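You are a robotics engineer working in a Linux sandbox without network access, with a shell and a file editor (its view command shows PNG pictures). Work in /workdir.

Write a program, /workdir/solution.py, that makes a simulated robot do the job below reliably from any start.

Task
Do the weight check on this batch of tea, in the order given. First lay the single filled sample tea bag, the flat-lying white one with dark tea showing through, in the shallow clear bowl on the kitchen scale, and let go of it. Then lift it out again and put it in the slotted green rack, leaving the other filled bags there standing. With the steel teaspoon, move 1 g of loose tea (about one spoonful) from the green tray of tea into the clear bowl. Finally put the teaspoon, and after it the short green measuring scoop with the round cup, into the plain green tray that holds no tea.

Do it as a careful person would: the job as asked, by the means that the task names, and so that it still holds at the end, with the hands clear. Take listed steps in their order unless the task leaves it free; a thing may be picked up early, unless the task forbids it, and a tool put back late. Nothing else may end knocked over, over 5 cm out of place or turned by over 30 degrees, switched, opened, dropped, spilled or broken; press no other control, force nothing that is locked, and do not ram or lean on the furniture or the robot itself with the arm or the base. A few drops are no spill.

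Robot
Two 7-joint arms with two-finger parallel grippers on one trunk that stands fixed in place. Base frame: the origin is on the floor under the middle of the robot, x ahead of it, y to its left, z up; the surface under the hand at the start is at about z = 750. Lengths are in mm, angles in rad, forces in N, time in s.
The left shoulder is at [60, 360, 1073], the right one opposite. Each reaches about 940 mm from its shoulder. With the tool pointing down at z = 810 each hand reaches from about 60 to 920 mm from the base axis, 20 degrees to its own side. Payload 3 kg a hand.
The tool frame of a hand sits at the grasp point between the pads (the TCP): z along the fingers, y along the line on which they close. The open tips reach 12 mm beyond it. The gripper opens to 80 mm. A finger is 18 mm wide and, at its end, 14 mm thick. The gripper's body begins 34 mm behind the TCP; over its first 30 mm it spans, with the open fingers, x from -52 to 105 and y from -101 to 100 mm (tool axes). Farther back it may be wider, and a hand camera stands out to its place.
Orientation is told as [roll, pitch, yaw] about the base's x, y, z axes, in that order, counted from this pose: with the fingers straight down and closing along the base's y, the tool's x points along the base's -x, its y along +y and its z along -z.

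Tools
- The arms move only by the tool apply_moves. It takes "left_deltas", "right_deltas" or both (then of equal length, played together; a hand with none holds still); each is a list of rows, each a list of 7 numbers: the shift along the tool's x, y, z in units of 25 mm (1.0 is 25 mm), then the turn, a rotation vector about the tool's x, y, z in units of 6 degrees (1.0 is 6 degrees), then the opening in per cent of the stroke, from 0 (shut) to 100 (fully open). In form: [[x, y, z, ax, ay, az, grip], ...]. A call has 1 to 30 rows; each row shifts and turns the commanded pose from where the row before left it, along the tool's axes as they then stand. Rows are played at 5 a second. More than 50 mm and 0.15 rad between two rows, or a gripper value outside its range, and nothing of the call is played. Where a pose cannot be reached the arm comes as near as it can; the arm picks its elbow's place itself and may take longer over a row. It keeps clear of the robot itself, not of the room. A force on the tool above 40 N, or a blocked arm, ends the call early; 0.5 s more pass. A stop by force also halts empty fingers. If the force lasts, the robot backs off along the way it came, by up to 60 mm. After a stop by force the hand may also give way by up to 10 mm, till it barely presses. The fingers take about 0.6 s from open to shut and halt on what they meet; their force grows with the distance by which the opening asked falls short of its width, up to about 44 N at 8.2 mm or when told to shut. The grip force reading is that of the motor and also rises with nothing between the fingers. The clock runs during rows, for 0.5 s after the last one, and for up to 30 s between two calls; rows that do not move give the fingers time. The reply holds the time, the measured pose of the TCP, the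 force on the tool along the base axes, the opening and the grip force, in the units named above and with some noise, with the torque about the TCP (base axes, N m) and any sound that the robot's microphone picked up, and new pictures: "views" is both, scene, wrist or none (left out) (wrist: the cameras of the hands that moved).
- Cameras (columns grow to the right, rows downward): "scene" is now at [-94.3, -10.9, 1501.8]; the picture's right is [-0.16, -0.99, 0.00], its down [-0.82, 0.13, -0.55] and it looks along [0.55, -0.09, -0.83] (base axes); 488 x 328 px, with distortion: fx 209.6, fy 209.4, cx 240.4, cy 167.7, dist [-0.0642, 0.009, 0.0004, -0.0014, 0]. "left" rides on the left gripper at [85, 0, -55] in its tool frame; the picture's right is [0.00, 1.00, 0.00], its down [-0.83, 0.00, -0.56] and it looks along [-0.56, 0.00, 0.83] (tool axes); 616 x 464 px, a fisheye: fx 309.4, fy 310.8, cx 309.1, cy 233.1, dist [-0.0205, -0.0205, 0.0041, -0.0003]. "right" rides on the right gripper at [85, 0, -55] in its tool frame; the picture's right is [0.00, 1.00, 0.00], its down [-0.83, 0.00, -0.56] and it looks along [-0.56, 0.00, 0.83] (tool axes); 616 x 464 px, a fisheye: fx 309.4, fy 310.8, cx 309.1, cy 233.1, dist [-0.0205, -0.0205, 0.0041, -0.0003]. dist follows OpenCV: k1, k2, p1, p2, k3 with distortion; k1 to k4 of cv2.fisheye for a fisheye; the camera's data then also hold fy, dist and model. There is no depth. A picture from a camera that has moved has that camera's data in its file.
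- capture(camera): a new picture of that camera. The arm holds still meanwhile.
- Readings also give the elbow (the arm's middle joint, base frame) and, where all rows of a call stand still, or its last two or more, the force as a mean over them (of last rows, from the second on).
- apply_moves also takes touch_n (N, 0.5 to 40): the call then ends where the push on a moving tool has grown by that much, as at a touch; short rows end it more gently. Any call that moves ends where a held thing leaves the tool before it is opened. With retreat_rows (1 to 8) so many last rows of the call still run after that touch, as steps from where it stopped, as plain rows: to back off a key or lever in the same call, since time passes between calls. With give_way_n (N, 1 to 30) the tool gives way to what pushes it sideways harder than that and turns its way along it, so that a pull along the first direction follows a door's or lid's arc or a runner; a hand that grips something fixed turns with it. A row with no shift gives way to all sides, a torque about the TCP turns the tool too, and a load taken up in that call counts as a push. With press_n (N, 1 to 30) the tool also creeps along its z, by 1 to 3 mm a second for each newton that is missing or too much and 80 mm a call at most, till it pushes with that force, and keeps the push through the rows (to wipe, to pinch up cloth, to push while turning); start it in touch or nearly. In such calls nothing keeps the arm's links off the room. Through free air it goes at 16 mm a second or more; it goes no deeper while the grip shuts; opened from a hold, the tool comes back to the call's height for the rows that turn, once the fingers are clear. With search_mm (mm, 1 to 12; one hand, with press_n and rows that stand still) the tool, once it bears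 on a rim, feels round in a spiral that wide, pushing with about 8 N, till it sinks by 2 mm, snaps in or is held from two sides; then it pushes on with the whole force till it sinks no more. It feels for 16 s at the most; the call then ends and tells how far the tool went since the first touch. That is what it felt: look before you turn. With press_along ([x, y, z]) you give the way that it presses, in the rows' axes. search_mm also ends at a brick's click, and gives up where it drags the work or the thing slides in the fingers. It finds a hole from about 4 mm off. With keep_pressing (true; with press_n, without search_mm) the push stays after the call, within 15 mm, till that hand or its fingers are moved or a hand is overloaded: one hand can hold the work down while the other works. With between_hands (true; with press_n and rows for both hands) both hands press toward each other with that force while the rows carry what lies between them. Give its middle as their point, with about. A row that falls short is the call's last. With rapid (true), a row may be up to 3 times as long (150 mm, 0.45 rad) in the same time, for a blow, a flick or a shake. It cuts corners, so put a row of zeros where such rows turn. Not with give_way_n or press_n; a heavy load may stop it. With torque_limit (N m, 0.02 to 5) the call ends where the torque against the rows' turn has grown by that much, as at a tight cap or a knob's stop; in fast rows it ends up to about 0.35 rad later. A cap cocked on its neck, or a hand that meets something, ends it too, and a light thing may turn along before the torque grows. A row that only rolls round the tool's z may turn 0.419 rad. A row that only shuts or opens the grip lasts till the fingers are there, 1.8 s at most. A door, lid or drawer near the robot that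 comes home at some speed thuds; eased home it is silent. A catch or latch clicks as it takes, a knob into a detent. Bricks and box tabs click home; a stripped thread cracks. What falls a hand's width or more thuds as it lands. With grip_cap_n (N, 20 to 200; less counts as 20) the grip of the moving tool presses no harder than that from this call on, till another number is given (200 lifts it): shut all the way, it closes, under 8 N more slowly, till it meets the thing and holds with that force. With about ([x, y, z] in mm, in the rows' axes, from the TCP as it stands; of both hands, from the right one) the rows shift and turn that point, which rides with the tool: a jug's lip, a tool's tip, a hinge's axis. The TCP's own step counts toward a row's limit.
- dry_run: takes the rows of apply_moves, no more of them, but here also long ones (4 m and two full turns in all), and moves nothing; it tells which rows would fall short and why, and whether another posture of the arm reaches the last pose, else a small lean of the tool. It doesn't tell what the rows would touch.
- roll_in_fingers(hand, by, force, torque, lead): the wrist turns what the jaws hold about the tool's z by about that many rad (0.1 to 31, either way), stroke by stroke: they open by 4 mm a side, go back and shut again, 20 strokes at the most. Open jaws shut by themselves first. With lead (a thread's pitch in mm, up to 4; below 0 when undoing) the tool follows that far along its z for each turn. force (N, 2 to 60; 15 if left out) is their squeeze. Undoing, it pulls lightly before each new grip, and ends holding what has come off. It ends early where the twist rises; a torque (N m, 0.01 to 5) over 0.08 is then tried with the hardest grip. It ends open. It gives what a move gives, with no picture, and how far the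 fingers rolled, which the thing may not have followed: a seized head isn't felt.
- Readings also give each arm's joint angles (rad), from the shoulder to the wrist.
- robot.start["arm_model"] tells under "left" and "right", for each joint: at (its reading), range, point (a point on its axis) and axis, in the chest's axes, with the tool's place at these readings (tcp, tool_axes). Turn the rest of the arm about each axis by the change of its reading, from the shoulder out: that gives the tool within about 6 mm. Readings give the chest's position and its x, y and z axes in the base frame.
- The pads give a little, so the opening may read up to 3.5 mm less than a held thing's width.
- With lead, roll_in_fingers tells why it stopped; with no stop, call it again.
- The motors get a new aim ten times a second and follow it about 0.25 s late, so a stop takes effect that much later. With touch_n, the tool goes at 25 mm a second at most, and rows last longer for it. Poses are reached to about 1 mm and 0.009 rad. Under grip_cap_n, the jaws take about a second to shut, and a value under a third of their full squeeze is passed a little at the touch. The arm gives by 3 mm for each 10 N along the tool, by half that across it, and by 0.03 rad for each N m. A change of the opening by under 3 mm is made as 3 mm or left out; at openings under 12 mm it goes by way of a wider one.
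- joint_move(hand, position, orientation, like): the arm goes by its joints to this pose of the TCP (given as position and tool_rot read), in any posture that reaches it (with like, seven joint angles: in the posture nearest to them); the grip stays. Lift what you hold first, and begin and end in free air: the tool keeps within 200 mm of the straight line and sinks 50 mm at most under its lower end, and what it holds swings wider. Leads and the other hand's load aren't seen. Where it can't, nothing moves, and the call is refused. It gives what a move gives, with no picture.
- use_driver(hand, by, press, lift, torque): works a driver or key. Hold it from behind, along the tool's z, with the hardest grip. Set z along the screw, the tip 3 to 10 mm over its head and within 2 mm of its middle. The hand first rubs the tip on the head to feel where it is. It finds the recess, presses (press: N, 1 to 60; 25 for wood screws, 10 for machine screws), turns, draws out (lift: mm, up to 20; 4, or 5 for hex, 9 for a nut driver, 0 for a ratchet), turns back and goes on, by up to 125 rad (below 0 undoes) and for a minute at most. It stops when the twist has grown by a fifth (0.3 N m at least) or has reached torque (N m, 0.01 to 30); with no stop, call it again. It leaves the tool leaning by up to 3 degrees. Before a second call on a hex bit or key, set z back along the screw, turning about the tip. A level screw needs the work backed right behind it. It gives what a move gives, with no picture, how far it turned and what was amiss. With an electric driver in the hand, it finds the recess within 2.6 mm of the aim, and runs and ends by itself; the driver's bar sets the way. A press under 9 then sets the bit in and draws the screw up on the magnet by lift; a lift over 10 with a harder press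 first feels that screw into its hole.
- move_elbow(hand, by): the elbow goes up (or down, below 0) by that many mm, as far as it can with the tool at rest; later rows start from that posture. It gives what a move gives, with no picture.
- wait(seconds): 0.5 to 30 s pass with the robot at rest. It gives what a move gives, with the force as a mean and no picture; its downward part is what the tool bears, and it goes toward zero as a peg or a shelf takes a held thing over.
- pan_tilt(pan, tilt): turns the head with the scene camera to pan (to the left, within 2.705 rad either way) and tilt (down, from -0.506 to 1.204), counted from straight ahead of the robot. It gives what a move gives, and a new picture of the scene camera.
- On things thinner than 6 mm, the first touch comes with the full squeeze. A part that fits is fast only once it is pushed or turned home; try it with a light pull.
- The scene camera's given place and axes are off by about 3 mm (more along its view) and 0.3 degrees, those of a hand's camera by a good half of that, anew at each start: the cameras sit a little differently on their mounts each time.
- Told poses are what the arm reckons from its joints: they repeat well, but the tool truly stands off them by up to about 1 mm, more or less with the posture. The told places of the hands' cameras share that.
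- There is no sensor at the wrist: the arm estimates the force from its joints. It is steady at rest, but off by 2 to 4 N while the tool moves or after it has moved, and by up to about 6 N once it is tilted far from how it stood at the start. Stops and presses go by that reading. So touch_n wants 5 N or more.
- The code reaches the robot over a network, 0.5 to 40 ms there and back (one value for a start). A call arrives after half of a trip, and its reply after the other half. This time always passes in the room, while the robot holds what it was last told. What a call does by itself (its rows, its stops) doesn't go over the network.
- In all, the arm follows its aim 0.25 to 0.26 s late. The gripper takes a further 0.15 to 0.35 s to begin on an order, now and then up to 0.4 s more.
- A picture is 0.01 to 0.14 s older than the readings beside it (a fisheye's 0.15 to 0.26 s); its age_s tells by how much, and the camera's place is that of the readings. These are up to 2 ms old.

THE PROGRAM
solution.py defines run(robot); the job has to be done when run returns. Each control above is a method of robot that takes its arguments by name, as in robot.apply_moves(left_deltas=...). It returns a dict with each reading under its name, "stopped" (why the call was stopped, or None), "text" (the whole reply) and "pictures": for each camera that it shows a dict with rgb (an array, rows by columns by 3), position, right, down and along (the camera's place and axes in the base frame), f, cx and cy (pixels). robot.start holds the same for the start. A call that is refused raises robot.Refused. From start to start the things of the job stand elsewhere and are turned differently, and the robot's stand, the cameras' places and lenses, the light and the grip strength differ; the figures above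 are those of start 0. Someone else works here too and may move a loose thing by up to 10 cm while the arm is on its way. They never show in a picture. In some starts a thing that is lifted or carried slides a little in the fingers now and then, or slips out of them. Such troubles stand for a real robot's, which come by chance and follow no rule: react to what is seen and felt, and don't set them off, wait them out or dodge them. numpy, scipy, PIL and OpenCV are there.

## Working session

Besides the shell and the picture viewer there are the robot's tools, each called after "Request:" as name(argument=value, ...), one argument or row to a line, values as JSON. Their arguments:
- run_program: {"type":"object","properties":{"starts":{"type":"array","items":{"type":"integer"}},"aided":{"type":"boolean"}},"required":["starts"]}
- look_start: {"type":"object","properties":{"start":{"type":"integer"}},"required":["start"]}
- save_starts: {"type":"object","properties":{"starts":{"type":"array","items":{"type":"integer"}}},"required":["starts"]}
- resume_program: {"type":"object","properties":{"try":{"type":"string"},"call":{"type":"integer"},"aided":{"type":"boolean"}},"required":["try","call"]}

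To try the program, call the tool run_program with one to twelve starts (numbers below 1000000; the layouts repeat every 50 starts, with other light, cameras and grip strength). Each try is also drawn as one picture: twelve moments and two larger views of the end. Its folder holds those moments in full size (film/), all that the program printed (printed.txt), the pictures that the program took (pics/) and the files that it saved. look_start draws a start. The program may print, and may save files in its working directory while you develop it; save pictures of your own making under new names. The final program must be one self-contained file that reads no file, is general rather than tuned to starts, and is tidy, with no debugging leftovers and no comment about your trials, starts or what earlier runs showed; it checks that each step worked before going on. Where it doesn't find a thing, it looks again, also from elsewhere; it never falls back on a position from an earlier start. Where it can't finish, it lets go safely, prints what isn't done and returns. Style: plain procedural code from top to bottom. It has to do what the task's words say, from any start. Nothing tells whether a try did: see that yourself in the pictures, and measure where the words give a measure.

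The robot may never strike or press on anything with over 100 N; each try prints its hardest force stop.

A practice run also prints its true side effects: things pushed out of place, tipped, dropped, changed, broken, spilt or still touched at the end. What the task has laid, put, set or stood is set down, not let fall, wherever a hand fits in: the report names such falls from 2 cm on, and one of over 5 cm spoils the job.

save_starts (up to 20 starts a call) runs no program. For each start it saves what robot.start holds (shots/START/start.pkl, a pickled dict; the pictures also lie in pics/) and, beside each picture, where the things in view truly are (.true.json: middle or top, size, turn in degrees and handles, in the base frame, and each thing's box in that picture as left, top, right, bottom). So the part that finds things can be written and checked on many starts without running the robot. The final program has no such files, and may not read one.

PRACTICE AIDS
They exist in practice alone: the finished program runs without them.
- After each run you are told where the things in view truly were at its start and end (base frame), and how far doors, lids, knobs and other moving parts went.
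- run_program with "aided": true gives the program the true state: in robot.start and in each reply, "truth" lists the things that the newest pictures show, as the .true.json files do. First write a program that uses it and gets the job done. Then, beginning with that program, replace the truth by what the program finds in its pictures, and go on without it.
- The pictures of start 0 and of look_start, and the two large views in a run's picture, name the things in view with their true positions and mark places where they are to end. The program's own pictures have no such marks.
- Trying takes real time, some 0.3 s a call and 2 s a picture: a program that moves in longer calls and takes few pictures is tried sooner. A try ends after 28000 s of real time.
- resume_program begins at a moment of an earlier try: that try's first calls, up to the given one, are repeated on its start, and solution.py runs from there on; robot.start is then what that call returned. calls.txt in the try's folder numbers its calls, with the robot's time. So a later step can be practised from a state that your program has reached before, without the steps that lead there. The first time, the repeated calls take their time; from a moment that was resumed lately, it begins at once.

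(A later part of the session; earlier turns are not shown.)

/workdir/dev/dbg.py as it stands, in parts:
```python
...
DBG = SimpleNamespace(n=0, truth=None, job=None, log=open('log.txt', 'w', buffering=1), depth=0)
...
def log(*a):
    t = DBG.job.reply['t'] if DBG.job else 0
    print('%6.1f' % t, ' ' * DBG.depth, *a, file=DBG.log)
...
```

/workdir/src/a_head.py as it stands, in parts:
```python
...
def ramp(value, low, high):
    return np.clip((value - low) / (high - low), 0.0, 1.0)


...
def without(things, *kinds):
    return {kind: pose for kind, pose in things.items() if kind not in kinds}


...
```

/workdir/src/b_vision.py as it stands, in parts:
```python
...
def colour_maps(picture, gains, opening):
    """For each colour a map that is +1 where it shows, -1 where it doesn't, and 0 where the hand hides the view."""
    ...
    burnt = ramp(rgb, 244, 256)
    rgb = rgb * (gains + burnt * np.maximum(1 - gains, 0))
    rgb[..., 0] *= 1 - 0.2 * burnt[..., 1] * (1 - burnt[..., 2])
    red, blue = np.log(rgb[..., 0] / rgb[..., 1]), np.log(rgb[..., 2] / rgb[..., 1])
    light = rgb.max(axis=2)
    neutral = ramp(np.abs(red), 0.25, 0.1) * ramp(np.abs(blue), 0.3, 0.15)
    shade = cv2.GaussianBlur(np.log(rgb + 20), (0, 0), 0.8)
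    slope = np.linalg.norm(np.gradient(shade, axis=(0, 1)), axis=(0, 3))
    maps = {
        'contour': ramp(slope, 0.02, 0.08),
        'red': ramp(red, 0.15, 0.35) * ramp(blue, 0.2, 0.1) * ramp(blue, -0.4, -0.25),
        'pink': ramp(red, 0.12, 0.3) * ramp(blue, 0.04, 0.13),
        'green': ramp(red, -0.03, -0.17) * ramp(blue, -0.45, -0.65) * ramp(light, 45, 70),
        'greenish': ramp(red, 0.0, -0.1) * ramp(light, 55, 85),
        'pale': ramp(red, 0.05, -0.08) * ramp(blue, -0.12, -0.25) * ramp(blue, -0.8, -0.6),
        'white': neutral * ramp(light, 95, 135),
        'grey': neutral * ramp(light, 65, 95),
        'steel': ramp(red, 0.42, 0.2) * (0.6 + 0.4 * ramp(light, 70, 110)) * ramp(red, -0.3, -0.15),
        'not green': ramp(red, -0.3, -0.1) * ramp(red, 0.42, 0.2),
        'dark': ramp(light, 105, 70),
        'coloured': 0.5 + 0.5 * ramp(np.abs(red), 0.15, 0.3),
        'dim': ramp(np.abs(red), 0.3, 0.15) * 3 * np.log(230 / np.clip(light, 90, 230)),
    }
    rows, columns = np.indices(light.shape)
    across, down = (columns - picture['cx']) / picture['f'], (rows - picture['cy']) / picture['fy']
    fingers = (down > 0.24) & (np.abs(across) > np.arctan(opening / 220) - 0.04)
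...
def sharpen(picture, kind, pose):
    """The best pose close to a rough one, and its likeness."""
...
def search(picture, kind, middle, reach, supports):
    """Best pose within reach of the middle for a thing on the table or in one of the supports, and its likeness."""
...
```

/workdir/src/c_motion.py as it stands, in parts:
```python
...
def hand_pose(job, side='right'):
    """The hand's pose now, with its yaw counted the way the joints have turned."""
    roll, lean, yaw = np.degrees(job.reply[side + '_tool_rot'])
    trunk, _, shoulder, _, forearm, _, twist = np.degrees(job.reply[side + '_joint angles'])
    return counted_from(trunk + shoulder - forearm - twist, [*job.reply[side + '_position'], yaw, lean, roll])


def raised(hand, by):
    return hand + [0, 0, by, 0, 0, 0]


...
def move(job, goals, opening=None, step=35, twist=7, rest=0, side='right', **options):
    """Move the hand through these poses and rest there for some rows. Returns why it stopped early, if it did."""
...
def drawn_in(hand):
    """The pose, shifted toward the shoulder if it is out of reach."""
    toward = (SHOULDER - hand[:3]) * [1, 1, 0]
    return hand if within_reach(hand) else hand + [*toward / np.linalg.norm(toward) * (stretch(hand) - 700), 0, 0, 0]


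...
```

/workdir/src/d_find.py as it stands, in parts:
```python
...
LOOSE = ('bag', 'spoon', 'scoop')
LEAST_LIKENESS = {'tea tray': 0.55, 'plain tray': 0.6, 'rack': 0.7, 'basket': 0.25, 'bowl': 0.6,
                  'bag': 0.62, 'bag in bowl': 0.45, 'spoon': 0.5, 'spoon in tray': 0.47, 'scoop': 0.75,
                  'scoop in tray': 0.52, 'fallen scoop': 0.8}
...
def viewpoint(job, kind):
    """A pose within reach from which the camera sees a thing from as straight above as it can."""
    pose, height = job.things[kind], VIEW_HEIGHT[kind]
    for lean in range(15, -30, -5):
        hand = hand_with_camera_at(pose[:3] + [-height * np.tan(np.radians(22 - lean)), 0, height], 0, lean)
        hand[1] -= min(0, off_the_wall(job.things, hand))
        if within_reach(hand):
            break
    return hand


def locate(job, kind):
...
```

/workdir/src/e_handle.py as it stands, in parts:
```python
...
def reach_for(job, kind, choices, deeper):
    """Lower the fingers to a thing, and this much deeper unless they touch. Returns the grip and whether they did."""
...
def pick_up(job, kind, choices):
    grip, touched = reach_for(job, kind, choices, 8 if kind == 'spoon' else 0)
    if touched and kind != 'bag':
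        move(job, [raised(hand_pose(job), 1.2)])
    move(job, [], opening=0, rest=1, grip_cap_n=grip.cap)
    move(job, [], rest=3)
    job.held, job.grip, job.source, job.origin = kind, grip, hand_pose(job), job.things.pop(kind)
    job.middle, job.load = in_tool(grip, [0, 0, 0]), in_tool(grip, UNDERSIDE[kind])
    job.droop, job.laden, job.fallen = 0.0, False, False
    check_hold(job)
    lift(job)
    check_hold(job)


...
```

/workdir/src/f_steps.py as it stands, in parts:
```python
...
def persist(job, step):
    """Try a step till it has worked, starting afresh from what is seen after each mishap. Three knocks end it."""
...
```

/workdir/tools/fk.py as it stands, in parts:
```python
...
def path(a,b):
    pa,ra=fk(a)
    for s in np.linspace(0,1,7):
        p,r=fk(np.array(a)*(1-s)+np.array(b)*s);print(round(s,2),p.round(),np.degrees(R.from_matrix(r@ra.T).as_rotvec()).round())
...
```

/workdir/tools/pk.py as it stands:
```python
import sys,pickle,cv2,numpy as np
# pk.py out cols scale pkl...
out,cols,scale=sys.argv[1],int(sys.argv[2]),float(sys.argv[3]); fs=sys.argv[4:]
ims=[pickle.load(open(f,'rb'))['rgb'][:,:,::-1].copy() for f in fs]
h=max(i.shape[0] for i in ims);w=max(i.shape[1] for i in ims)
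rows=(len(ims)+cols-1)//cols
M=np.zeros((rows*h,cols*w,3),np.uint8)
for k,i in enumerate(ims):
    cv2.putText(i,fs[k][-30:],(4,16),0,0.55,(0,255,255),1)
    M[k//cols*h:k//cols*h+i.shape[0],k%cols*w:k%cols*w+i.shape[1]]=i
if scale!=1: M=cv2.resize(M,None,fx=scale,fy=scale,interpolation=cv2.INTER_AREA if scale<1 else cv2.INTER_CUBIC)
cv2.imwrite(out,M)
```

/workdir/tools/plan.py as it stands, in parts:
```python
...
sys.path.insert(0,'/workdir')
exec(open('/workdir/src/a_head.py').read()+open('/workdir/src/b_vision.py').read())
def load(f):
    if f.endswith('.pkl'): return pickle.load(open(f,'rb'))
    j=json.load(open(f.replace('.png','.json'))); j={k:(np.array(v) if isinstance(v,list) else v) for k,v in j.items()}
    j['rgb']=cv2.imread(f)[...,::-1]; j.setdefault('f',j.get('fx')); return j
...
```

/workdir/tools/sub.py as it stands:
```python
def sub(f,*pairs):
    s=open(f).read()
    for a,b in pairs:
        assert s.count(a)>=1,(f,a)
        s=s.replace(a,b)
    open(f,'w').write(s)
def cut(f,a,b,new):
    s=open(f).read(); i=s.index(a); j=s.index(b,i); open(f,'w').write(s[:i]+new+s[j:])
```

```bash
cd /workdir; awk '$1>160' runs/085_start38/log.txt | grep -vE "choose_|change_posture" | cut -c1-230 | head -70; echo; awk '$1<175' runs/085_start87/log.txt | grep -vE "choose_" | cut -c1-190 | tail -22
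```

```text
 160.8   spot pic bag [541.3 167.8 776.  -89.6] 130 -> ([538.5 167.2 776.  -89.4] 0.37) p20 err [-1.5 -1.8  0.6] tilt None
 160.8  persist put_bag_in_rack -> True 
 164.5   spot pic plain tray [689.3 -16.3 750.    3.3] 130 -> ([690.3 -13.5 750.    3.3] 0.18) p21 err [-0.7  0.5  0.3] tilt 0
 168.5   spot pic bowl [ 627.1 -364.8  750.     0. ] 130 -> ([ 627.2 -364.7  750.     0. ] 0.31) p22 err [-2.8 -0.7  0. ] tilt 0
 171.0   spot pic tea tray [ 700.6 -182.4  750.     1.9] 130 -> ([ 698.2 -180.9  750.     1.7] 0.32) p23 err [-3.8 -0.9 -0.3] tilt 0
 174.7   spot pic spoon [ 431.  -132.6  750.    75.3] 130 -> ([ 431.4 -127.9  750.    74. ] 0.39) p24 err [-0.6  0.1 -0. ] tilt 0
 177.4   roll_of_spoon -> -6 tilt 0
 188.7     spot pic spoon [ 431.4 -127.9  750.    74. ] 120 -> ([ 430.9 -128.6  750.    74.7] 0.23) p26 err [-1.1 -0.6  0.7] tilt 0
 188.7    approach spoon .. -> grip([-15.   0.  16.] spin 180 lean 20 roll 0) hand [ 427.1 -142.1  821.3  253.6   20.1   -0.1] open 25.9 f 0 elbow [ 247. -420. 1334.]
 194.4    move [array([ 427.1, -142.7,  758. ,  254.3,   20. ,    0. ])] -> stopped in row 12 (right hand): the force on the tool changed by as mu hand [ 427.2 -143.9  764.5  254.1   19.9    0.1] F [1.7, 0.2, 0.2] open 25.9
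 199.7    move [array([ 426.9, -142.7,  774.4,  254.1,   19.9,    0.1]), array([ 445.8, -142.7,  785.4,  254.1,   19.9,    0.1]), array([ 464.7, -142.7,  805.4,  254.1,   19.9,    0.1]), array([ 464.7, -142.7,  825.4,  254.1,   19
 199.7   pick_up spoon .. !! Mishap('stopped in row 8 (right hand): the held thing left the tool; the commanded pose is now the measured one')
 203.3    unwind -> None joints [-1.02, 0.61, 1.23, 2.6, -0.99, 0.3, -3.38] hand [ 465.  -143.6  865.6  254.1   19.8    0.2]
 203.3   recover -> None hand [ 465.  -143.6  865.6  254.1   19.8    0.2] open 25.9 f 0 elbow [ 233. -493. 1316.]
 213.4   spot pic plain tray [690.3 -13.5 750.    3.3] 130 -> ([690.4 -13.4 750.    3.4] 0.18) p27 err [-0.6  0.6  0.4] tilt 0
 219.0   spot pic bowl [ 627.2 -364.7  750.     0. ] 130 -> ([ 627.1 -364.5  750.     0. ] 0.31) p28 err [-2.9 -0.5  0. ] tilt 0
 221.6   spot pic tea tray [ 698.2 -180.9  750.     1.7] 130 -> ([ 697.8 -180.9  750.     1.6] 0.31) p29 err [-4.2 -0.9 -0.4] tilt 0
 225.8   spot pic spoon [ 469.5 -128.8  750.    74.1] 130 -> ([ 466.  -143.8  750.    74. ] 0.33) p30 err [-1.  -0.8 -1. ] tilt 18
 228.6   roll_of_spoon -> 12 tilt 18
 233.7     spot pic spoon [ 466.  -143.8  750.    74. ] 120 -> ([ 465.6 -143.3  750.    74.3] 0.27) p32 err [-1.4 -0.3 -0.7] tilt 18
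 233.7    approach spoon .. -> grip([11.  0. 17.] spin 0 lean 0 roll -10) hand [ 468.8 -132.6  822.2   74.     0.1  -10.3] open 19.5 f 0 elbow [ 223. -323. 1354.]
 239.4    move [array([ 468.8, -133. ,  759. ,   74.1,    0. ,  -10. ])] -> stopped in row 11 (right hand): the force on the tool changed by as mu hand [ 468.7 -133.3  766.    74.    -0.3  -10. ] F [-0.6, -0.8, 0.8] open 19.5
 244.1   pick_up spoon .. -> None hand [ 471.8 -133.8  826.6   73.9   -0.3  -10. ] open 4.3 f 33 elbow [ 222. -328. 1355.]
 252.2    set_down [ 460.8 -182.5  768.3    0.    -0.3  -10. ] -> None hand [ 460.3 -182.6  813.5   -0.2   -0.3   -9.9] open 18.1 f 0 elbow [ 215. -317. 1357.]
 252.2   park_spoon -> None 
 254.5   spot pic spoon [ 449.8 -182.5  750.    -0.4] 130 -> ([ 448.6 -180.8  750.     5.5] 0.31) p33 err [-0.4 -0.8 -0.5] tilt 1
 261.0   roll_of_spoon -> -6 tilt 0
 272.6     spot pic spoon [ 448.6 -180.8  750.     5.5] 120 -> ([ 447.9 -180.6  750.     6.1] 0.22) p35 err [-1.1 -0.6  0.1] tilt 0
 272.6    approach spoon .. -> grip([-15.   0.  16.] spin 180 lean 20 roll 0) hand [ 433.8 -181.7  820.5  185.4   20.     0.1] open 26.4 f 0 elbow [ 201. -300. 1361.]
 278.4    move [array([ 433.3, -182.2,  758. ,  185.8,   20. ,    0. ])] -> stopped in row 12 (right hand): the force on the tool changed by as mu hand [ 433.6 -182.4  764.4  185.8   20.     0.3] F [-1.2, -0.1, 1.7] open 26.4
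 283.7   pick_up spoon .. -> None hand [ 454.1 -182.9  825.1  185.6   20.    -0.2] open 5.8 f 32 elbow [ 203. -288. 1358.]
 285.1   measure_spoon -> [-0.1  0.3  0.8] p36 truetilt 1 mytilt 0.5 open 5.8
 287.0    move [array([ 448. , -182.3,  870.3,  180.4,   19.8,    0.1]), array([ 563. , -232. ,  876.6,  181.6,   28.3,    0. ]), array([ 563. , -232. ,  876.6,  181.6,   28.3,    0. ])] -> stopped in row 6 (right hand): the held 
 287.0   weigh_by_eye !! Mishap('stopped in row 6 (right hand): the held thing left the tool; the commanded pose is now the measured one')
 289.6    unwind -> None joints [0.61, 0.17, -0.45, 2.57, -1.28, -0.0, -1.69] hand [ 511.6 -210.5  873.2  181.1   24.6    0.1]
 289.6   recover -> None hand [ 511.6 -210.5  873.2  181.1   24.6    0.1] open 25.9 f 0 elbow [ 184. -317. 1372.]
 296.9   spot pic plain tray [690.4 -13.4 750.    3.4] 130 -> ([690.5 -13.4 750.    3.4] 0.18) p37 err [-0.5  0.6  0.4] tilt 0
 302.0   spot pic bowl [ 627.1 -364.5  750.     0. ] 130 -> ([ 626.9 -364.7  750.     0. ] 0.31) p38 err [-3.1 -0.7  0. ] tilt 0
 304.6   spot pic tea tray [ 697.8 -180.9  750.     1.6] 130 -> ([ 698.  -181.2  750.     1.6] 0.32) p39 err [-4.  -1.2 -0.4] tilt 0
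 307.6   spot pic spoon [ 527.7 -211.6  750.     1.1] 130 -> ([ 516.1 -322.9  750.    12.2] -0.17) p40 err [ 125.1 -113.9   17.2] tilt 176
 351.2   survey ['spoon'] -> None {'tea tray': [698.0, -181.0, 750.0, 2.0], 'plain tray': [691.0, -13.0, 750.0, 3.0], 'rack': [541.0, 212.0, 750.0, 0.0], 'basket': [646.0, -512.0, 750.0, -1.0], 'bowl': [627.0, -365.0, 750.0, 0.0],
 364.1   spot pic spoon [862.6 -90.1 750.    1.1] 130 -> ([ 955.5  -18.8  750.  -103.9] -0.13) p54 err [564.5 190.2 -98.9] tilt 176
 408.7   survey ['spoon'] !! Mishap('the spoon cannot be found')
 415.1    unwind -> None joints [0.4, 0.61, 0.04, 1.47, -0.33, 0.68, -2.5] hand [ 779.2  -49.5 1009.7  180.    25.1    0.3]
 415.1   recover -> None hand [ 779.2  -49.5 1009.7  180.    25.1    0.3] open 80.0 f 0 elbow [ 288. -260. 1284.]
 422.4   spot pic plain tray [690.5 -13.4 750.    3.4] 130 -> ([690.7 -13.8 750.    3.1] 0.18) p68 err [-0.3  0.2  0.1] tilt 0
 427.5   spot pic bowl [ 626.9 -364.7  750.     0. ] 130 -> ([ 627.  -364.8  750.     0. ] 0.31) p69 err [-3.  -0.8  0. ] tilt 0
 430.0   spot pic tea tray [ 698.  -181.2  750.     1.6] 130 -> ([ 697.7 -181.2  750.     1.6] 0.32) p70 err [-4.3 -1.2 -0.4] tilt 0
 432.9   spot pic spoon [862.6 -90.1 750.    1.1] 130 -> ([ 957.   -15.2  750.  -102.8] -0.13) p71 err [566.  193.8 -97.8] tilt 176
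 475.8   survey ['spoon'] !! Mishap('the spoon cannot be found')
 482.4    unwind -> None joints [0.3, 0.62, 0.16, 1.47, -0.42, 0.7, -2.45] hand [ 778.9  -50.4 1009.5  180.1   24.9    0.1]
 482.4   recover -> None hand [ 778.9  -50.4 1009.5  180.1   24.9    0.1] open 80.0 f 0 elbow [ 294. -274. 1284.]
 489.6   spot pic plain tray [690.7 -13.8 750.    3.1] 130 -> ([690.4 -13.7 750.    3.1] 0.18) p85 err [-0.6  0.3  0.1] tilt 0
 493.7   spot pic bowl [ 627.  -364.8  750.     0. ] 130 -> ([ 626.7 -364.6  750.     0. ] 0.31) p86 err [-3.3 -0.6  0. ] tilt 0
 496.2   spot pic tea tray [ 697.7 -181.2  750.     1.6] 130 -> ([ 701.9 -180.7  750.     1.5] 0.33) p87 err [-0.1 -0.7 -0.5] tilt 0
 499.1   spot pic spoon [862.6 -90.1 750.    1.1] 130 -> ([ 954.9  -17.1  750.  -105.3] -0.12) p88 err [ 563.9  191.9 -100.3] tilt 176
 544.9   survey ['spoon'] !! Mishap('the spoon cannot be found')
 552.1    unwind -> None joints [0.4, 0.61, 0.04, 1.48, -0.33, 0.68, -2.5] hand [ 779.5  -49.7 1009.9  179.9   25.2    0.1]
 552.1   recover -> None hand [ 779.5  -49.7 1009.9  179.9   25.2    0.1] open 80.0 f 0 elbow [ 288. -261. 1285.]
 559.4   spot pic plain tray [690.4 -13.7 750.    3.1] 130 -> ([690.5 -13.8 750.    3. ] 0.18) p102 err [-0.5  0.2  0. ] tilt 0
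 564.6   spot pic bowl [ 626.7 -364.6  750.     0. ] 130 -> ([ 627.  -364.6  750.     0. ] 0.31) p103 err [-3.  -0.6  0. ] tilt 0
 567.1   spot pic tea tray [ 701.9 -180.7  750.     1.5] 130 -> ([ 697.8 -180.9  750.     1.6] 0.32) p104 err [-4.2 -0.9 -0.4] tilt 0
 571.6   spot pic spoon [862.6 -90.1 750.    1.1] 130 -> ([ 954.4  -16.4  750.  -105.5] -0.12) p105 err [ 563.4  192.6 -100.5] tilt 176
 586.0   survey ['spoon'] -> None {'tea tray': [698.0, -181.0, 750.0, 2.0], 'plain tray': [691.0, -14.0, 750.0, 3.0], 'rack': [541.0, 212.0, 750.0, 0.0], 'basket': [646.0, -512.0, 750.0, -1.0], 'bowl': [627.0, -365.0, 750.0, 0.0],
 593.4   spot pic spoon [ 550.  -277.9  750.   -86.9] 130 -> ([ 551.5 -385.8  782.   112.3] -0.04) p111 err [ 160.5 -176.8  117.3] tilt 176
 635.1   survey ['spoon'] -> None {'tea tray': [698.0, -181.0, 750.0, 2.0], 'plain tray': [691.0, -14.0, 750.0, 3.0], 'rack': [541.0, 212.0, 750.0, 0.0], 'basket': [646.0, -512.0, 750.0, -1.0], 'bowl': [627.0, -365.0, 750.0, 0.0],
 647.7    unwind -> None joints [0.56, 1.25, -0.13, 0.48, 0.1, 1.1, 0.07] hand [813.5  65.3 945.   24.9 -17.9  -0.3]
 647.7   recover -> None hand [813.5  65.3 945.   24.9 -17.9  -0.3] open 80.0 f 0 elbow [ 342. -197. 1093.]
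 650.4   spot pic plain tray [690.5 -13.8 750.    3. ] 130 -> ([690.8 -13.6 750.    3.1] 0.18) p125 err [-0.2  0.4  0.1] tilt 0
 656.0   spot pic bowl [ 627.  -364.6  750.     0. ] 130 -> ([ 626.8 -364.8  750.     0. ] 0.31) p126 err [-3.2 -0.8  0. ] tilt 0

  14.9   survey (tea tray plain tray rack basket bowl bag spoon scoop) -> None {'tea tray': [751.0, -81.0, 750.0, 1.0], 'plain tray': [740.0, 85.0, 750.0, 3.0], 'rack': [585.0, 314.0, 750.0,
  57.0   calibrate_camera -> None shift [ 0.4 -0.3  4.3] bowl err [-0.4  0.1]
  57.0  persist take_stock -> True 
  62.1   spot pic bowl [ 678.6 -263.9  750.     0. ] 130 -> ([ 677.9 -264.3  750.     0. ] 0.32) p8 err [-1.1 -0.3  0. ] tilt 0
  65.8   spot pic bag [ 539.6  116.6  750.  -180.5] 130 -> ([ 539.1  117.5  750.  -181.1] 0.40) p9 err [-0.9  0.5 -1.1] tilt 93
  71.2     spot pic bag [ 539.1  117.5  750.  -181.1] 120 -> ([ 538.9  118.4  750.  -182.3] 0.34) p10 err [-1.1  1.4 -2.3] tilt 93
  71.2    approach bag .. -> grip([30.  8. 17.] spin 210 lean -10 roll 0) hand [509.4 110.1 821.7  28.6 -10.2   0.1] open 42.0 f 0 elbow [ 248. -197. 1284.]
  82.8   pick_up bag .. -> None hand [508.8 110.6 827.6  28.2  -9.8  -0.1] open 2.0 f 22 elbow [ 245. -198. 1287.]
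  95.6   set_down [ 656.  -242.4  806.   -30.   -10.     0. ] -> None hand [ 655.4 -242.2  849.7  -29.7   -9.9    0. ] open 31.9 f 0 elbow [ 264. -290. 1319.]
  98.0   spot pic bag [ 678.2 -264.2  785.   120.3] 130 -> ([ 677.3 -253.4  785.  -136.9] -0.31) p12 err [-69.7  12.6 -46.9] tilt None
 109.6   spot pic bag [ 678.2 -264.2  785.   120.3] 130 -> ([ 677.5 -252.8  785.  -136.3] -0.31) p13 err [ 112.5 -299.8  -46.3] tilt None
 123.2   survey ['bag'] -> None {'tea tray': [751.0, -81.0, 750.0, 1.0], 'plain tray': [740.0, 85.0, 750.0, 3.0], 'rack': [585.0, 314.0, 750.0, -0.0], 'basket': [695.0, -413.0, 750.0, -1.0],
 135.8   spot pic bag [ 569.2   46.3  750.  -204.2] 130 -> ([ 570.4   46.   750.  -204. ] 0.15) p19 err [   5.4   -1.  -114. ] tilt None
 137.3    unwind -> None joints [0.45, 0.79, 0.19, 1.38, 0.01, 1.2, 0.59] hand [613.6  47.3 875.2   0.4  15.1   0.1]
 137.3   recover -> None hand [613.6  47.3 875.2   0.4  15.1   0.1] open 80.0 f 0 elbow [ 306. -222. 1238.]
 140.6   spot pic bowl [ 677.9 -264.3  750.     0. ] 130 -> ([ 677.8 -264.   750.     0. ] 0.32) p20 err [-1.2  0.   0. ] tilt 0
 143.9   spot pic bag [ 570.4   46.   750.  -204. ] 130 -> ([ 570.2   48.   750.  -201. ] 0.15) p21 err [   5.2    1.  -111. ] tilt None
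 157.1     spot pic bag [ 570.2   48.   750.  -201. ] 120 -> ([ 567.2   45.7  750.  -206.7] -0.05) p22 err [   2.2   -1.3 -116.7] tilt None
 157.1    approach bag .. -> grip([22.  0. 17.] spin 30 lean 0 roll 0) hand [549.9  55.7 822.  189.    0.2   0. ] open 42.2 f 0 elbow [ 273. -221. 1278.]
 169.0   pick_up bag .. -> None hand [548.1  55.6 826.8 186.1  -0.1   0.2] open 2.0 f 22 elbow [ 269. -220. 1281.]
```

View /workdir/runs/085_start38/film.png

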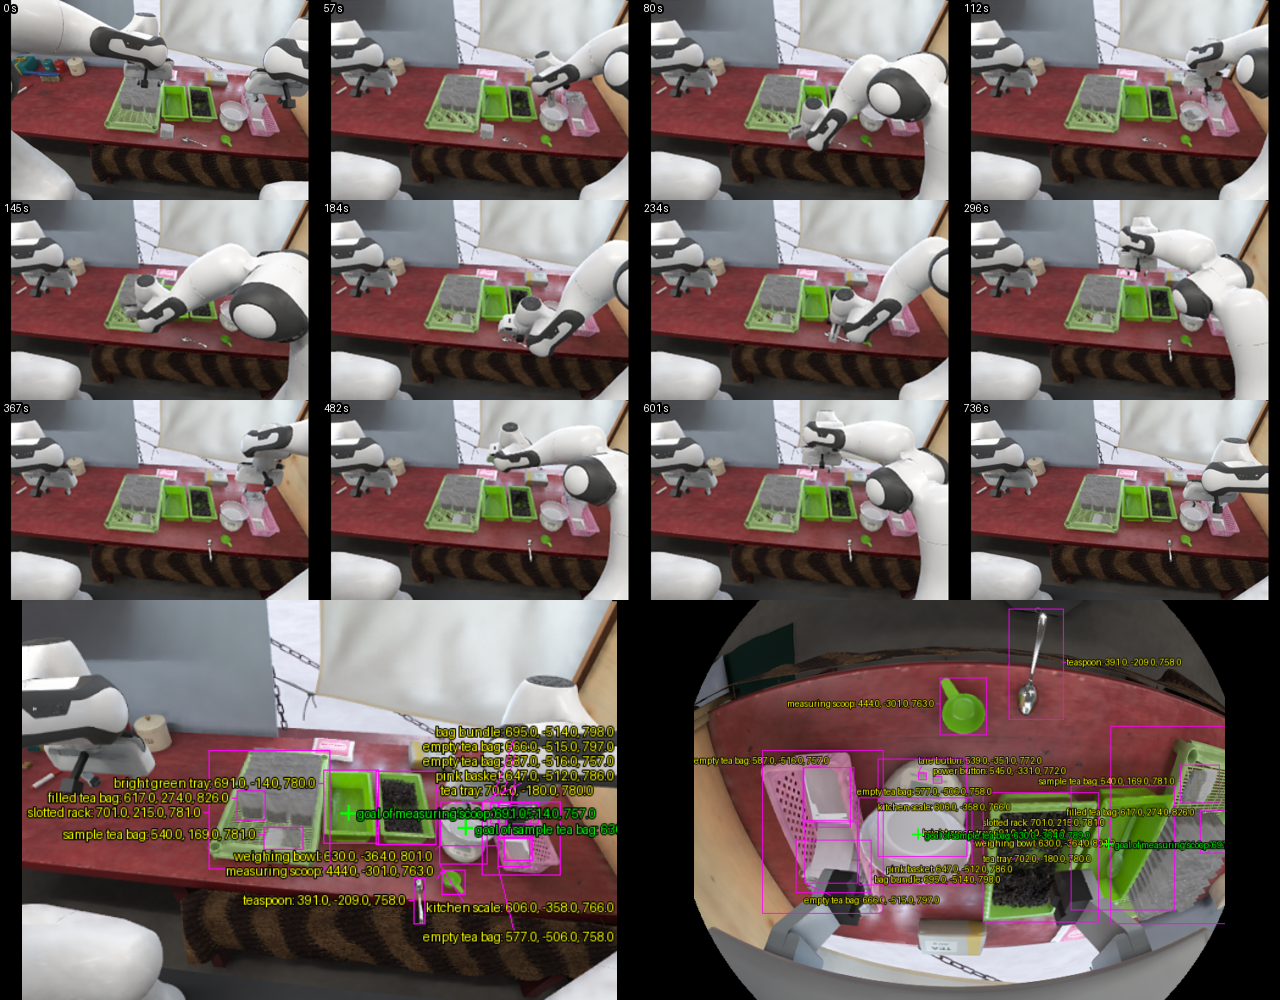

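```bash
cd /workdir; python3 - <<'E'
import glob,re,pickle,numpy as np,os
n=0
for f in sorted(glob.glob('runs/0[3-8]*/log.txt')):
    d=os.path.dirname(f); L=open(f).read().split('\n'); held=None; pend=None; n+=1
    for l in L:
        m=re.search(r'(pick_up|approach) (\w+)',l)
        if m: held=m[2]
        if '!!' in l and ('left the tool' in l or 'not in the fingers' in l) and not pend:
            pend=(held,l.split()[1],l.split()[0])
        m=re.search(r'spot pic (\w+) .* p(\d+)',l)
        if pend and m and m[1]==pend[0]:
            if pend[0]!='bag':
                g=glob.glob(d+'/p%03d_*.pkl'%int(m[2]))
                if g:
                    p=pickle.load(open(g[0],'rb')); r=p['things']['rack']
                    t=[t for t in p['truth'] or [] if t['name']=={'spoon':'teaspoon','scoop':'measuring scoop'}[pend[0]]]
                    s='unseen' if not t else 'rel edge %4.0f y %4.0f z %3.0f yaw %4.0f tilt %s'%(t[0]['centre'][0]-(r[0]-140),t[0]['centre'][1]-r[1]+315,t[0]['centre'][2],t[0]['yaw'],t[0]['tilt'])
                    print(d[5:],pend[0],pend[1],s)
            pend=None
print(n)
E
```

```text
035_start106 spoon measure_spoon rel edge  -24 y -171 z   8 yaw  139 tilt 176
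038_start115 spoon pick_up rel edge   61 y -124 z 757 yaw   58 tilt 13
041_start160 spoon pick_up rel edge   58 y  -71 z 757 yaw  -83 tilt 0
041_start160 spoon pick_up rel edge   47 y  -45 z 757 yaw   -1 tilt 13
041_start166 spoon pick_up rel edge   60 y  -79 z 757 yaw -172 tilt 18
041_start166 spoon pick_up rel edge   67 y  -45 z 757 yaw    5 tilt 0
052_start251 spoon pick_up rel edge   61 y  -90 z 757 yaw  -29 tilt 5
069_start368 spoon pick_up rel edge   61 y  -43 z 757 yaw    2 tilt 5
074_start3 spoon pick_up unseen
074_start6 spoon pick_up unseen
075_start177 spoon pick_up rel edge   65 y  -40 z 757 yaw    1 tilt 18
075_start73 spoon pick_up rel edge  101 y -121 z 757 yaw -102 tilt 13
076_start0 spoon measure_spoon rel edge   55 y  -40 z 757 yaw   -4 tilt 18
078_start277 spoon pick_up rel edge   67 y  -39 z 757 yaw    0 tilt 0
078_start364 spoon pick_up rel edge   60 y  -40 z 757 yaw    1 tilt 5
078_start374 spoon pick_up rel edge   66 y  -38 z 757 yaw   -4 tilt 5
081_start427 spoon pick_up rel edge   66 y  -40 z 757 yaw    0 tilt 0
081_start459 spoon pick_up rel edge   51 y    3 z 757 yaw  -97 tilt 18
084_start38 spoon pick_up rel edge   60 y  -76 z 757 yaw    4 tilt 13
084_start38 spoon pick_up rel edge   62 y  -79 z 757 yaw    2 tilt 0
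085_start38 spoon pick_up rel edge   66 y  -40 z 757 yaw   75 tilt 18
085_start38 spoon weigh_by_eye rel edge  -10 y -106 z 758 yaw   -5 tilt 176
188
```

```bash
cd /workdir; cat > /tmp/e.py <<'E'
import sys,glob,pickle,numpy as np
exec(''.join(open(f).read() for f in sorted(glob.glob('src/[a-f]_*.py'))))
np.set_printoptions(precision=1,suppress=True)
for f in sorted(glob.glob('runs/085_start38/p0[45]*.pkl'))[:15]:
    p=pickle.load(open(f,'rb')); p['maps']=colour_maps(p,p['gains'],80)
    true=np.array([391,-209,750,-5.])
    a=sharpen(p,'spoon',true); b=sharpen(p,'upturned spoon',true)
    s=search(p,'spoon',p['position']+[40,0,0],260,without(p['things'],*LOOSE))
    print(f[17:],p['hand'],a[0],'%.2f'%a[1],'%.2f'%b[1],s[0],'%.2f'%s[1])
E
python3 /tmp/e.py; python3 tools/pk.py view/a.png 2 1 runs/085_start38/p04[01]*.pkl runs/085_start38/p044*.pkl runs/085_start38/p049*.pkl
```

```text
p040_locate.pkl [ 570.9 -212.   874.7   -0.1   15.2    0.1] [ 391.9 -205.9  750.    -5.4] 0.25 0.26 [ 525.4 -319.5  750.    12.7] 0.30
p041_survey.pkl [ 559.7 -380.1 1030.9    0.1   19.7    0. ] [ 390.  -213.2  750.   -10.3] 0.41 0.44 [ 718.5 -442.9  750.  -119.4] 0.30
p042_survey.pkl [ 690.4 -349.3 1028.9    0.1   10.     0.1] [ 390.5 -209.5  750.    -5.5] 0.00 0.00 [ 836.2 -574.5  750.    94.1] 0.43
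p043_survey.pkl [ 690.4  -30.5 1029.4    0.1    8.    -0.2] [ 390.5 -209.5  750.    -5.5] 0.00 0.00 [ 550.2 -277.7  750.   -86.5] 0.49
p044_survey.pkl [ 560.   -49.4 1030.4   -0.5   20.    -0.1] [ 394.3 -210.6  750.     1.7] 0.46 0.51 [ 394.4 -210.7  750.     1.7] 0.46
p045_survey.pkl [ 499.4  129.8 1030.6    0.1   12.1    0.2] [ 390.4 -205.4  750.    -6.1] 0.37 0.52 [ 593.4  385.   750.  -175.3] 0.47
p046_survey.pkl [480.   59.9 959.9   0.2  14.8  -0.1] [ 389.7 -203.6  750.    -7.5] 0.40 0.59 [ 389.8 -203.7  750.    -7.3] 0.40
p047_survey.pkl [620.4  59.4 990.   -0.    0.2   0. ] [ 391.6 -213.7  750.     3.7] 0.19 0.18 [591.1 280.9 776.  -90.4] 0.18
p048_survey.pkl [ 659.9 -159.3  979.2    0.2    9.9    0.2] [ 390.5 -209.5  750.    -5.5] 0.00 0.00 [862.6 -90.1 750.    1.1] 0.51
p049_survey.pkl [ 480.1 -179.5  960.9   -0.3   15.1   -0.1] [ 393.9 -210.7  750.    -2.4] 0.45 0.47 [ 389.9 -209.6  750.    -0.9] 0.47
p050_survey.pkl [ 479.8 -449.7  959.7   -0.3   15.1   -0.2] [ 390.6 -214.1  750.   -10.7] 0.34 0.56 [ 387.1 -219.5  750.    -1.2] 0.38
p051_survey.pkl [ 640.  -449.3  990.2    0.2   10.2    0.3] [ 391.4 -218.6  750.    -5.7] 0.21 0.20 [ 569.9 -304.7  782.  -128.8] 0.37
p052_survey.pkl [ 800.  -300.  1011.2  170.    25.2    0. ] [ 390.5 -209.5  750.    -5.5] 0.00 0.00 [1029.1 -237.1  750.    -8. ] 0.42
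p053_survey.pkl [ 780.1  -50.3 1010.   179.8   24.9    0.1] [ 390.5 -209.5  750.    -5.5] 0.00 0.00 [1022.   134.3  750.  -176. ] 0.49
p054_locate.pkl [831.4 -89.5 910.9   0.4 -10.    0.2] [ 390.5 -209.5  750.    -5.5] 0.00 0.00 [1032.8  -17.5  750.     1.5] 0.39
```

View /workdir/view/a.png

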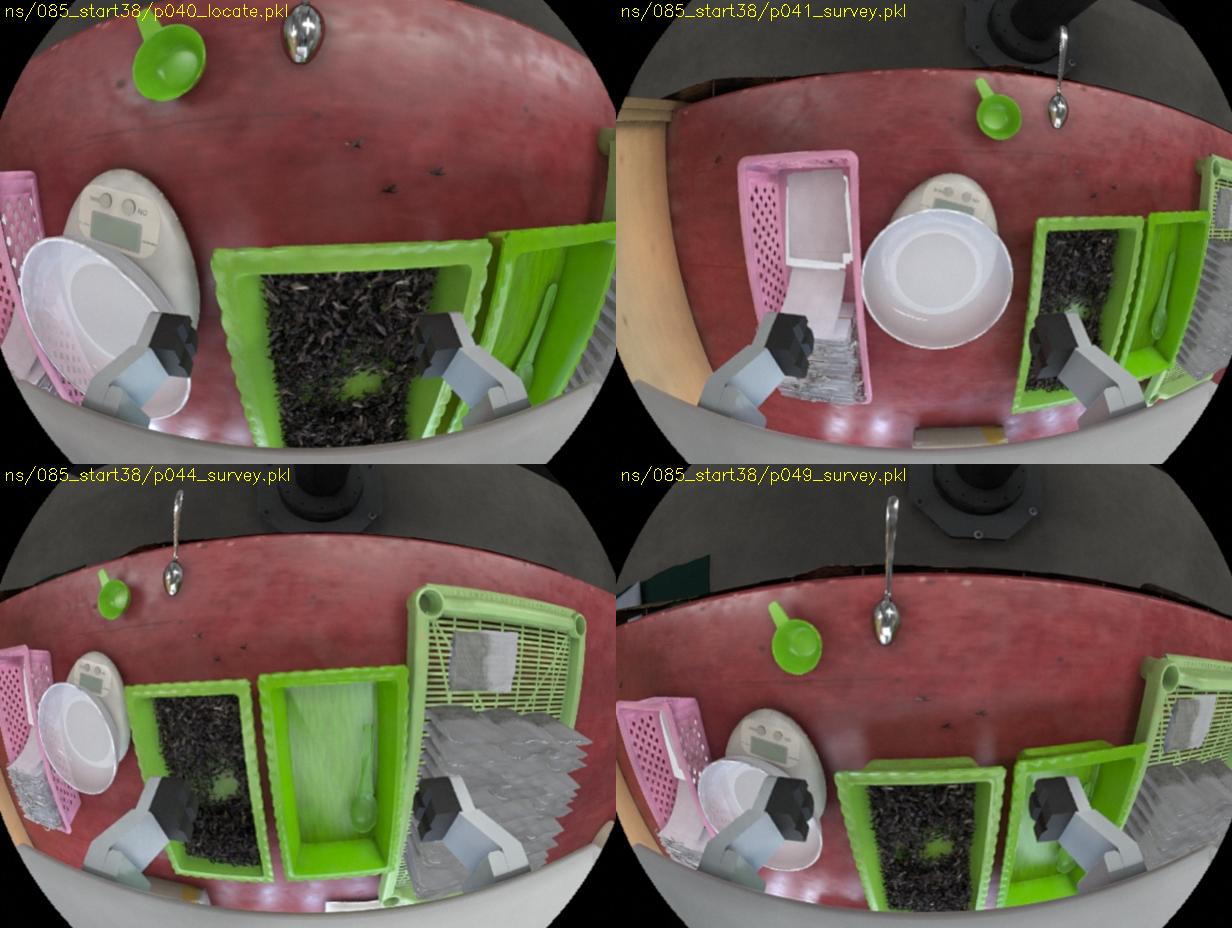

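```bash
cd /workdir; cp -r src dev/src_v2b; python3 - <<'E'
import sys; sys.path.insert(0,'tools')
from sub import sub
sub('src/b_vision.py',
("""    maps = {
""","""    # Steel mirrors dark things in small patches. Wide dark areas are the floor or the tea.
    dark = (cv2.medianBlur(light, 5) < 80).astype(np.uint8)
    gloom = cv2.dilate(cv2.morphologyEx(dark * (red < 0.3), cv2.MORPH_OPEN, np.ones((19, 19))), np.ones((7, 7)))
    maps = {
"""),
("""'steel': ramp(red, 0.42, 0.2) * (0.6 + 0.4 * ramp(light, 70, 110)) * ramp(red, -0.3, -0.15),""",
 """'steel': ramp(red, 0.42, 0.2) * np.maximum(0.6 - gloom, ramp(light, 70, 110) * (1 - gloom) * 0.4 + 0.6 * (1 - gloom) + gloom * ramp(light, 70, 110)) * ramp(red, -0.3, -0.15),"""))
E
cat > /tmp/e.py <<'E'
import sys,glob,pickle,numpy as np
from multiprocessing import Pool
def env(d):
    g={}; exec(''.join(open(f).read() for f in sorted(glob.glob(d+'/[a-f]_*.py'))),g); return g
A,B=env('dev/src_v2b'),env('src')
np.set_printoptions(precision=1,suppress=True)
def one(f):
    p=pickle.load(open(f,'rb')); out=[]
    t=[t for t in p['truth'] or [] if t['name']=='teaspoon']
    true=np.array([*t[0]['centre'][:2],750,t[0]['yaw']],float) if t and abs(t[0]['centre'][2]-757)<3 else None
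    things=p['things'] if 'rack' in p['things'] else pickle.load(open(glob.glob(f.rsplit('/',1)[0]+'/p008*')[0],'rb'))['things']
    for g in (A,B):
        p['maps']=g['colour_maps'](p,p['gains'],p['last']['right_opening'])
        s=g['search'](p,'spoon',p['position']+[40,0,0],260,g['without'](things,*g['LOOSE']))
        hit=true is not None and np.linalg.norm(s[0][:2]-true[:2])<15
        out.append((hit,s[1],s[0]))
    return f,true,out
if __name__=='__main__':
    fs=[f for a in sys.argv[1:] for f in sorted(glob.glob(a))]
    with Pool(2) as P: R=P.map(one,fs)
    for k in (0,1):
        h=np.array([r[2][k][1] for r in R if r[2][k][0]]); m=np.array([r[2][k][1] for r in R if not r[2][k][0]])
        print('hits',len(h),np.percentile(h,[0,10,50,90]).round(2).tolist(),'false',len(m),np.percentile(m,[50,90,100]).round(2).tolist() if len(m) else '')
    if len(fs)<20:
        for f,t,o in R: print(f[-16:],*['%s %.2f %s'%x for x in o])
    else:
        for f,t,o in sorted([r for r in R if not r[2][1][0]],key=lambda r:-r[2][1][1])[:6]: print(f,t,*['%s %.2f %s'%x for x in o])
E
python3 /tmp/e.py 'runs/085_start38/p04*.pkl' 'runs/085_start38/p05[0-3]*.pkl';  time python3 /tmp/e.py 'runs/08[015]*/p00[1-5]_survey.pkl'
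```

```text
multiprocessing.pool.RemoteTraceback: 
"""
Traceback (most recent call last):
  File "/tmp/e.py", line 13, in one
    p['maps']=g['colour_maps'](p,p['gains'],p['last']['right_opening'])
              ~~~~~~~~~~~~~~~~^^^^^^^^^^^^^^^^^^^^^^^^^^^^^^^^^^^^^^^^^
  File "<string>", line 282, in colour_maps
cv2.error: OpenCV(4.12.0) /io/opencv/modules/imgproc/src/median_blur.simd.hpp:887: error: (-210:Unsupported format or combination of formats)  in function 'medianBlur'

"""

The above exception was the direct cause of the following exception:

Traceback (most recent call last):
  File "/tmp/e.py", line 20, in <module>
    with Pool(2) as P: R=P.map(one,fs)
                         ~~~~~^^^^^^^^
cv2.error: OpenCV(4.12.0) /io/opencv/modules/imgproc/src/median_blur.simd.hpp:887: error: (-210:Unsupported format or combination of formats)  in function 'medianBlur'

multiprocessing.pool.RemoteTraceback: 
"""
Traceback (most recent call last):
  File "/tmp/e.py", line 13, in one
    p['maps']=g['colour_maps'](p,p['gains'],p['last']['right_opening'])
              ~~~~~~~~~~~~~~~~^^^^^^^^^^^^^^^^^^^^^^^^^^^^^^^^^^^^^^^^^
  File "<string>", line 282, in colour_maps
cv2.error: OpenCV(4.12.0) /io/opencv/modules/imgproc/src/median_blur.simd.hpp:887: error: (-210:Unsupported format or combination of formats)  in function 'medianBlur'

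"""

The above exception was the direct cause of the following exception:

Traceback (most recent call last):
  File "/tmp/e.py", line 20, in <module>
    with Pool(2) as P: R=P.map(one,fs)
                         ~~~~~^^^^^^^^
cv2.error: OpenCV(4.12.0) /io/opencv/modules/imgproc/src/median_blur.simd.hpp:887: error: (-210:Unsupported format or combination of formats)  in function 'medianBlur'


real	0m3.563s
user	0m6.378s
sys	0m0.283s
```

```bash
cd /workdir; cp dev/src_v2b/b_vision.py src/; python3 - <<'E'
import sys; sys.path.insert(0,'tools')
from sub import sub
sub('src/b_vision.py',
("""    maps = {
""","""    # Steel mirrors dark things in small patches. Wide dark areas are the floor or the tea.
    gloom = cv2.morphologyEx(((light < 80) & (red < 0.3)).astype(np.uint8), cv2.MORPH_OPEN, np.ones((19, 19)))
    sheen = 1 - ramp(light, 110, 70) * (0.4 + 0.6 * cv2.dilate(gloom, np.ones((7, 7))))
    maps = {
"""),
("""ramp(red, 0.42, 0.2) * (0.6 + 0.4 * ramp(light, 70, 110)) * ramp(red, -0.3, -0.15),""",
 """ramp(red, 0.42, 0.2) * ramp(red, -0.3, -0.15) * sheen,"""))
E
python3 /tmp/e.py 'runs/085_start38/p04*.pkl' 'runs/085_start38/p05[0-3]*.pkl' 2>&1 | tail -17;  time python3 /tmp/e.py 'runs/08[015]*/p00[1-5]_survey.pkl' 2>&1 | tail
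```

```text
hits 4 [0.38, 0.39, 0.43, 0.46] false 10 [0.42, 0.5, 0.51]
hits 5 [0.38, 0.41, 0.57, 0.65] false 9 [0.43, 0.5, 0.51]
/p040_locate.pkl False 0.30 [ 525.4 -319.5  750.    12.7] False 0.30 [ 525.4 -319.5  750.    12.7]
/p041_survey.pkl False 0.30 [ 718.5 -442.9  750.  -119.4] True 0.57 [ 386.9 -213.2  750.   -11.1]
/p042_survey.pkl False 0.43 [ 836.2 -574.5  750.    94.1] False 0.43 [ 836.2 -574.5  750.    94.1]
/p043_survey.pkl False 0.49 [ 550.2 -277.7  750.   -86.5] False 0.49 [ 550.2 -277.7  750.   -86.5]
/p044_survey.pkl True 0.46 [ 394.4 -210.7  750.     1.7] True 0.63 [ 389.6 -210.3  750.     3.2]
/p045_survey.pkl False 0.47 [ 593.4  385.   750.  -175.3] False 0.47 [ 593.4  385.   750.  -175.3]
/p046_survey.pkl True 0.40 [ 389.8 -203.7  750.    -7.3] True 0.38 [ 389.7 -202.7  750.    -8.7]
/p047_survey.pkl False 0.18 [591.1 280.9 776.  -90.4] False 0.18 [591.1 280.9 776.  -90.4]
/p048_survey.pkl False 0.51 [862.6 -90.1 750.    1.1] False 0.51 [862.6 -90.1 750.    1.1]
/p049_survey.pkl True 0.47 [ 389.9 -209.6  750.    -0.9] True 0.66 [ 389.8 -209.7  750.    -0.9]
/p050_survey.pkl True 0.38 [ 387.1 -219.5  750.    -1.2] True 0.45 [ 386.8 -210.1  750.   -11.7]
/p051_survey.pkl False 0.37 [ 569.9 -304.7  782.  -128.8] False 0.37 [ 569.9 -304.7  782.  -128.8]
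/p052_survey.pkl False 0.42 [1029.1 -237.1  750.    -8. ] False 0.42 [1029.1 -237.1  750.    -8. ]
/p053_survey.pkl False 0.49 [1022.   134.3  750.  -176. ] False 0.49 [1022.   134.3  750.  -176. ]
hits 83 [0.45, 0.61, 0.78, 0.85] false 57 [0.43, 0.48, 0.52]
hits 83 [0.45, 0.61, 0.78, 0.86] false 57 [0.43, 0.48, 0.52]
runs/081_start427/p003_survey.pkl [500. -68. 750. 137.] False 0.52 [939.1 -81.9 750.    4.1] False 0.52 [939.1 -81.9 750.    4.1]
runs/085_start86/p003_survey.pkl [ 481. -178.  750.   97.] False 0.50 [ 550.7 -271.9  750.   -84.9] False 0.50 [ 550.7 -271.9  750.   -84.9]
runs/085_start88/p003_survey.pkl [ 432. -128.  750.   74.] False 0.49 [ 548.3 -276.2  750.   -86.8] False 0.49 [ 548.3 -276.2  750.   -86.8]
runs/085_start38/p003_survey.pkl [ 432. -128.  750.   74.] False 0.49 [ 550.  -280.3  750.   -86.5] False 0.49 [ 550.  -280.3  750.   -86.5]
runs/085_start138/p003_survey.pkl [ 432. -128.  750.   74.] False 0.48 [ 549.8 -276.1  750.   -86.8] False 0.48 [ 549.8 -276.1  750.   -86.8]
runs/085_start83/p003_survey.pkl [ 413. -201.  750.   89.] False 0.48 [ 549.9 -274.5  750.   -84.9] False 0.48 [ 549.9 -274.5  750.   -84.9]
real	1m39.624s
user	3m8.475s
sys	0m3.690s
```

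```bash
cd /workdir; python3 - <<'E'
import sys; sys.path.insert(0,'tools')
from sub import sub
sub('src/d_find.py',
("'spoon': 0.5,","'spoon': 0.54,"),
("""            break
    return hand
""","""            break
    return drawn_in(hand)
"""))
sub('src/e_handle.py',
("""    grip, touched = reach_for(job, kind, choices, 8 if kind == 'spoon' else 0)
    if touched and kind != 'bag':
        move(job, [raised(hand_pose(job), 1.2)])
""","""    deeper = 8 if kind == 'spoon' else 0
    grip, touched = reach_for(job, kind, choices, deeper)
    if kind != 'bag':
        move(job, [raised(hand_pose(job), 1.2 if touched else deeper)])
"""))
E
cat > dev/t0.py <<'E'

def setup(robot):
    job = SimpleNamespace(robot=robot, reply=robot.start, opening={'left': 80, 'right': robot.start['right_opening']}, camera_shift=np.zeros(3),
                          gains=np.ones(3), things={}, held=None, fallen=False, digs=0, doubts=[], droop=0.0, laden=False)
    DBG.job = job
    return job
E
cat > tools/mkres.py <<'E'
"""mkres.py pkl 'extra python' steps... -> dev/tr.py : a run() that resumes with the state saved in that pkl"""
import sys,pickle
p=pickle.load(open(sys.argv[1],'rb'))
open('dev/tr.py','w').write(f'''
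def run(robot):
    job = setup(robot)
    job.things = {{k: np.array(v, float) for k, v in { {k:v.round(1).tolist() for k,v in p['things'].items()} }.items()}}
    job.gains, job.camera_shift = np.array({p['gains'].round(3).tolist()}), np.array({p['shift'].round(2).tolist()})
    {sys.argv[2]}
    for step in [{', '.join(sys.argv[3:])}]:
        if not persist(job, step): break
    persist(job, withdraw)
''')
E
python3 tools/mkres.py runs/085_start38/p037*.pkl "job.fallen = True" dose_tea stow_spoon stow_scoop; tools/build.sh dbg dev/t0.py dev/tr.py; awk '$2>286 && $2<292' runs/085_start38/calls.txt
```

```text
1397 solution.py
184 287.0 s apply_moves
185 287.9 s apply_moves
186 289.6 s apply_moves
```

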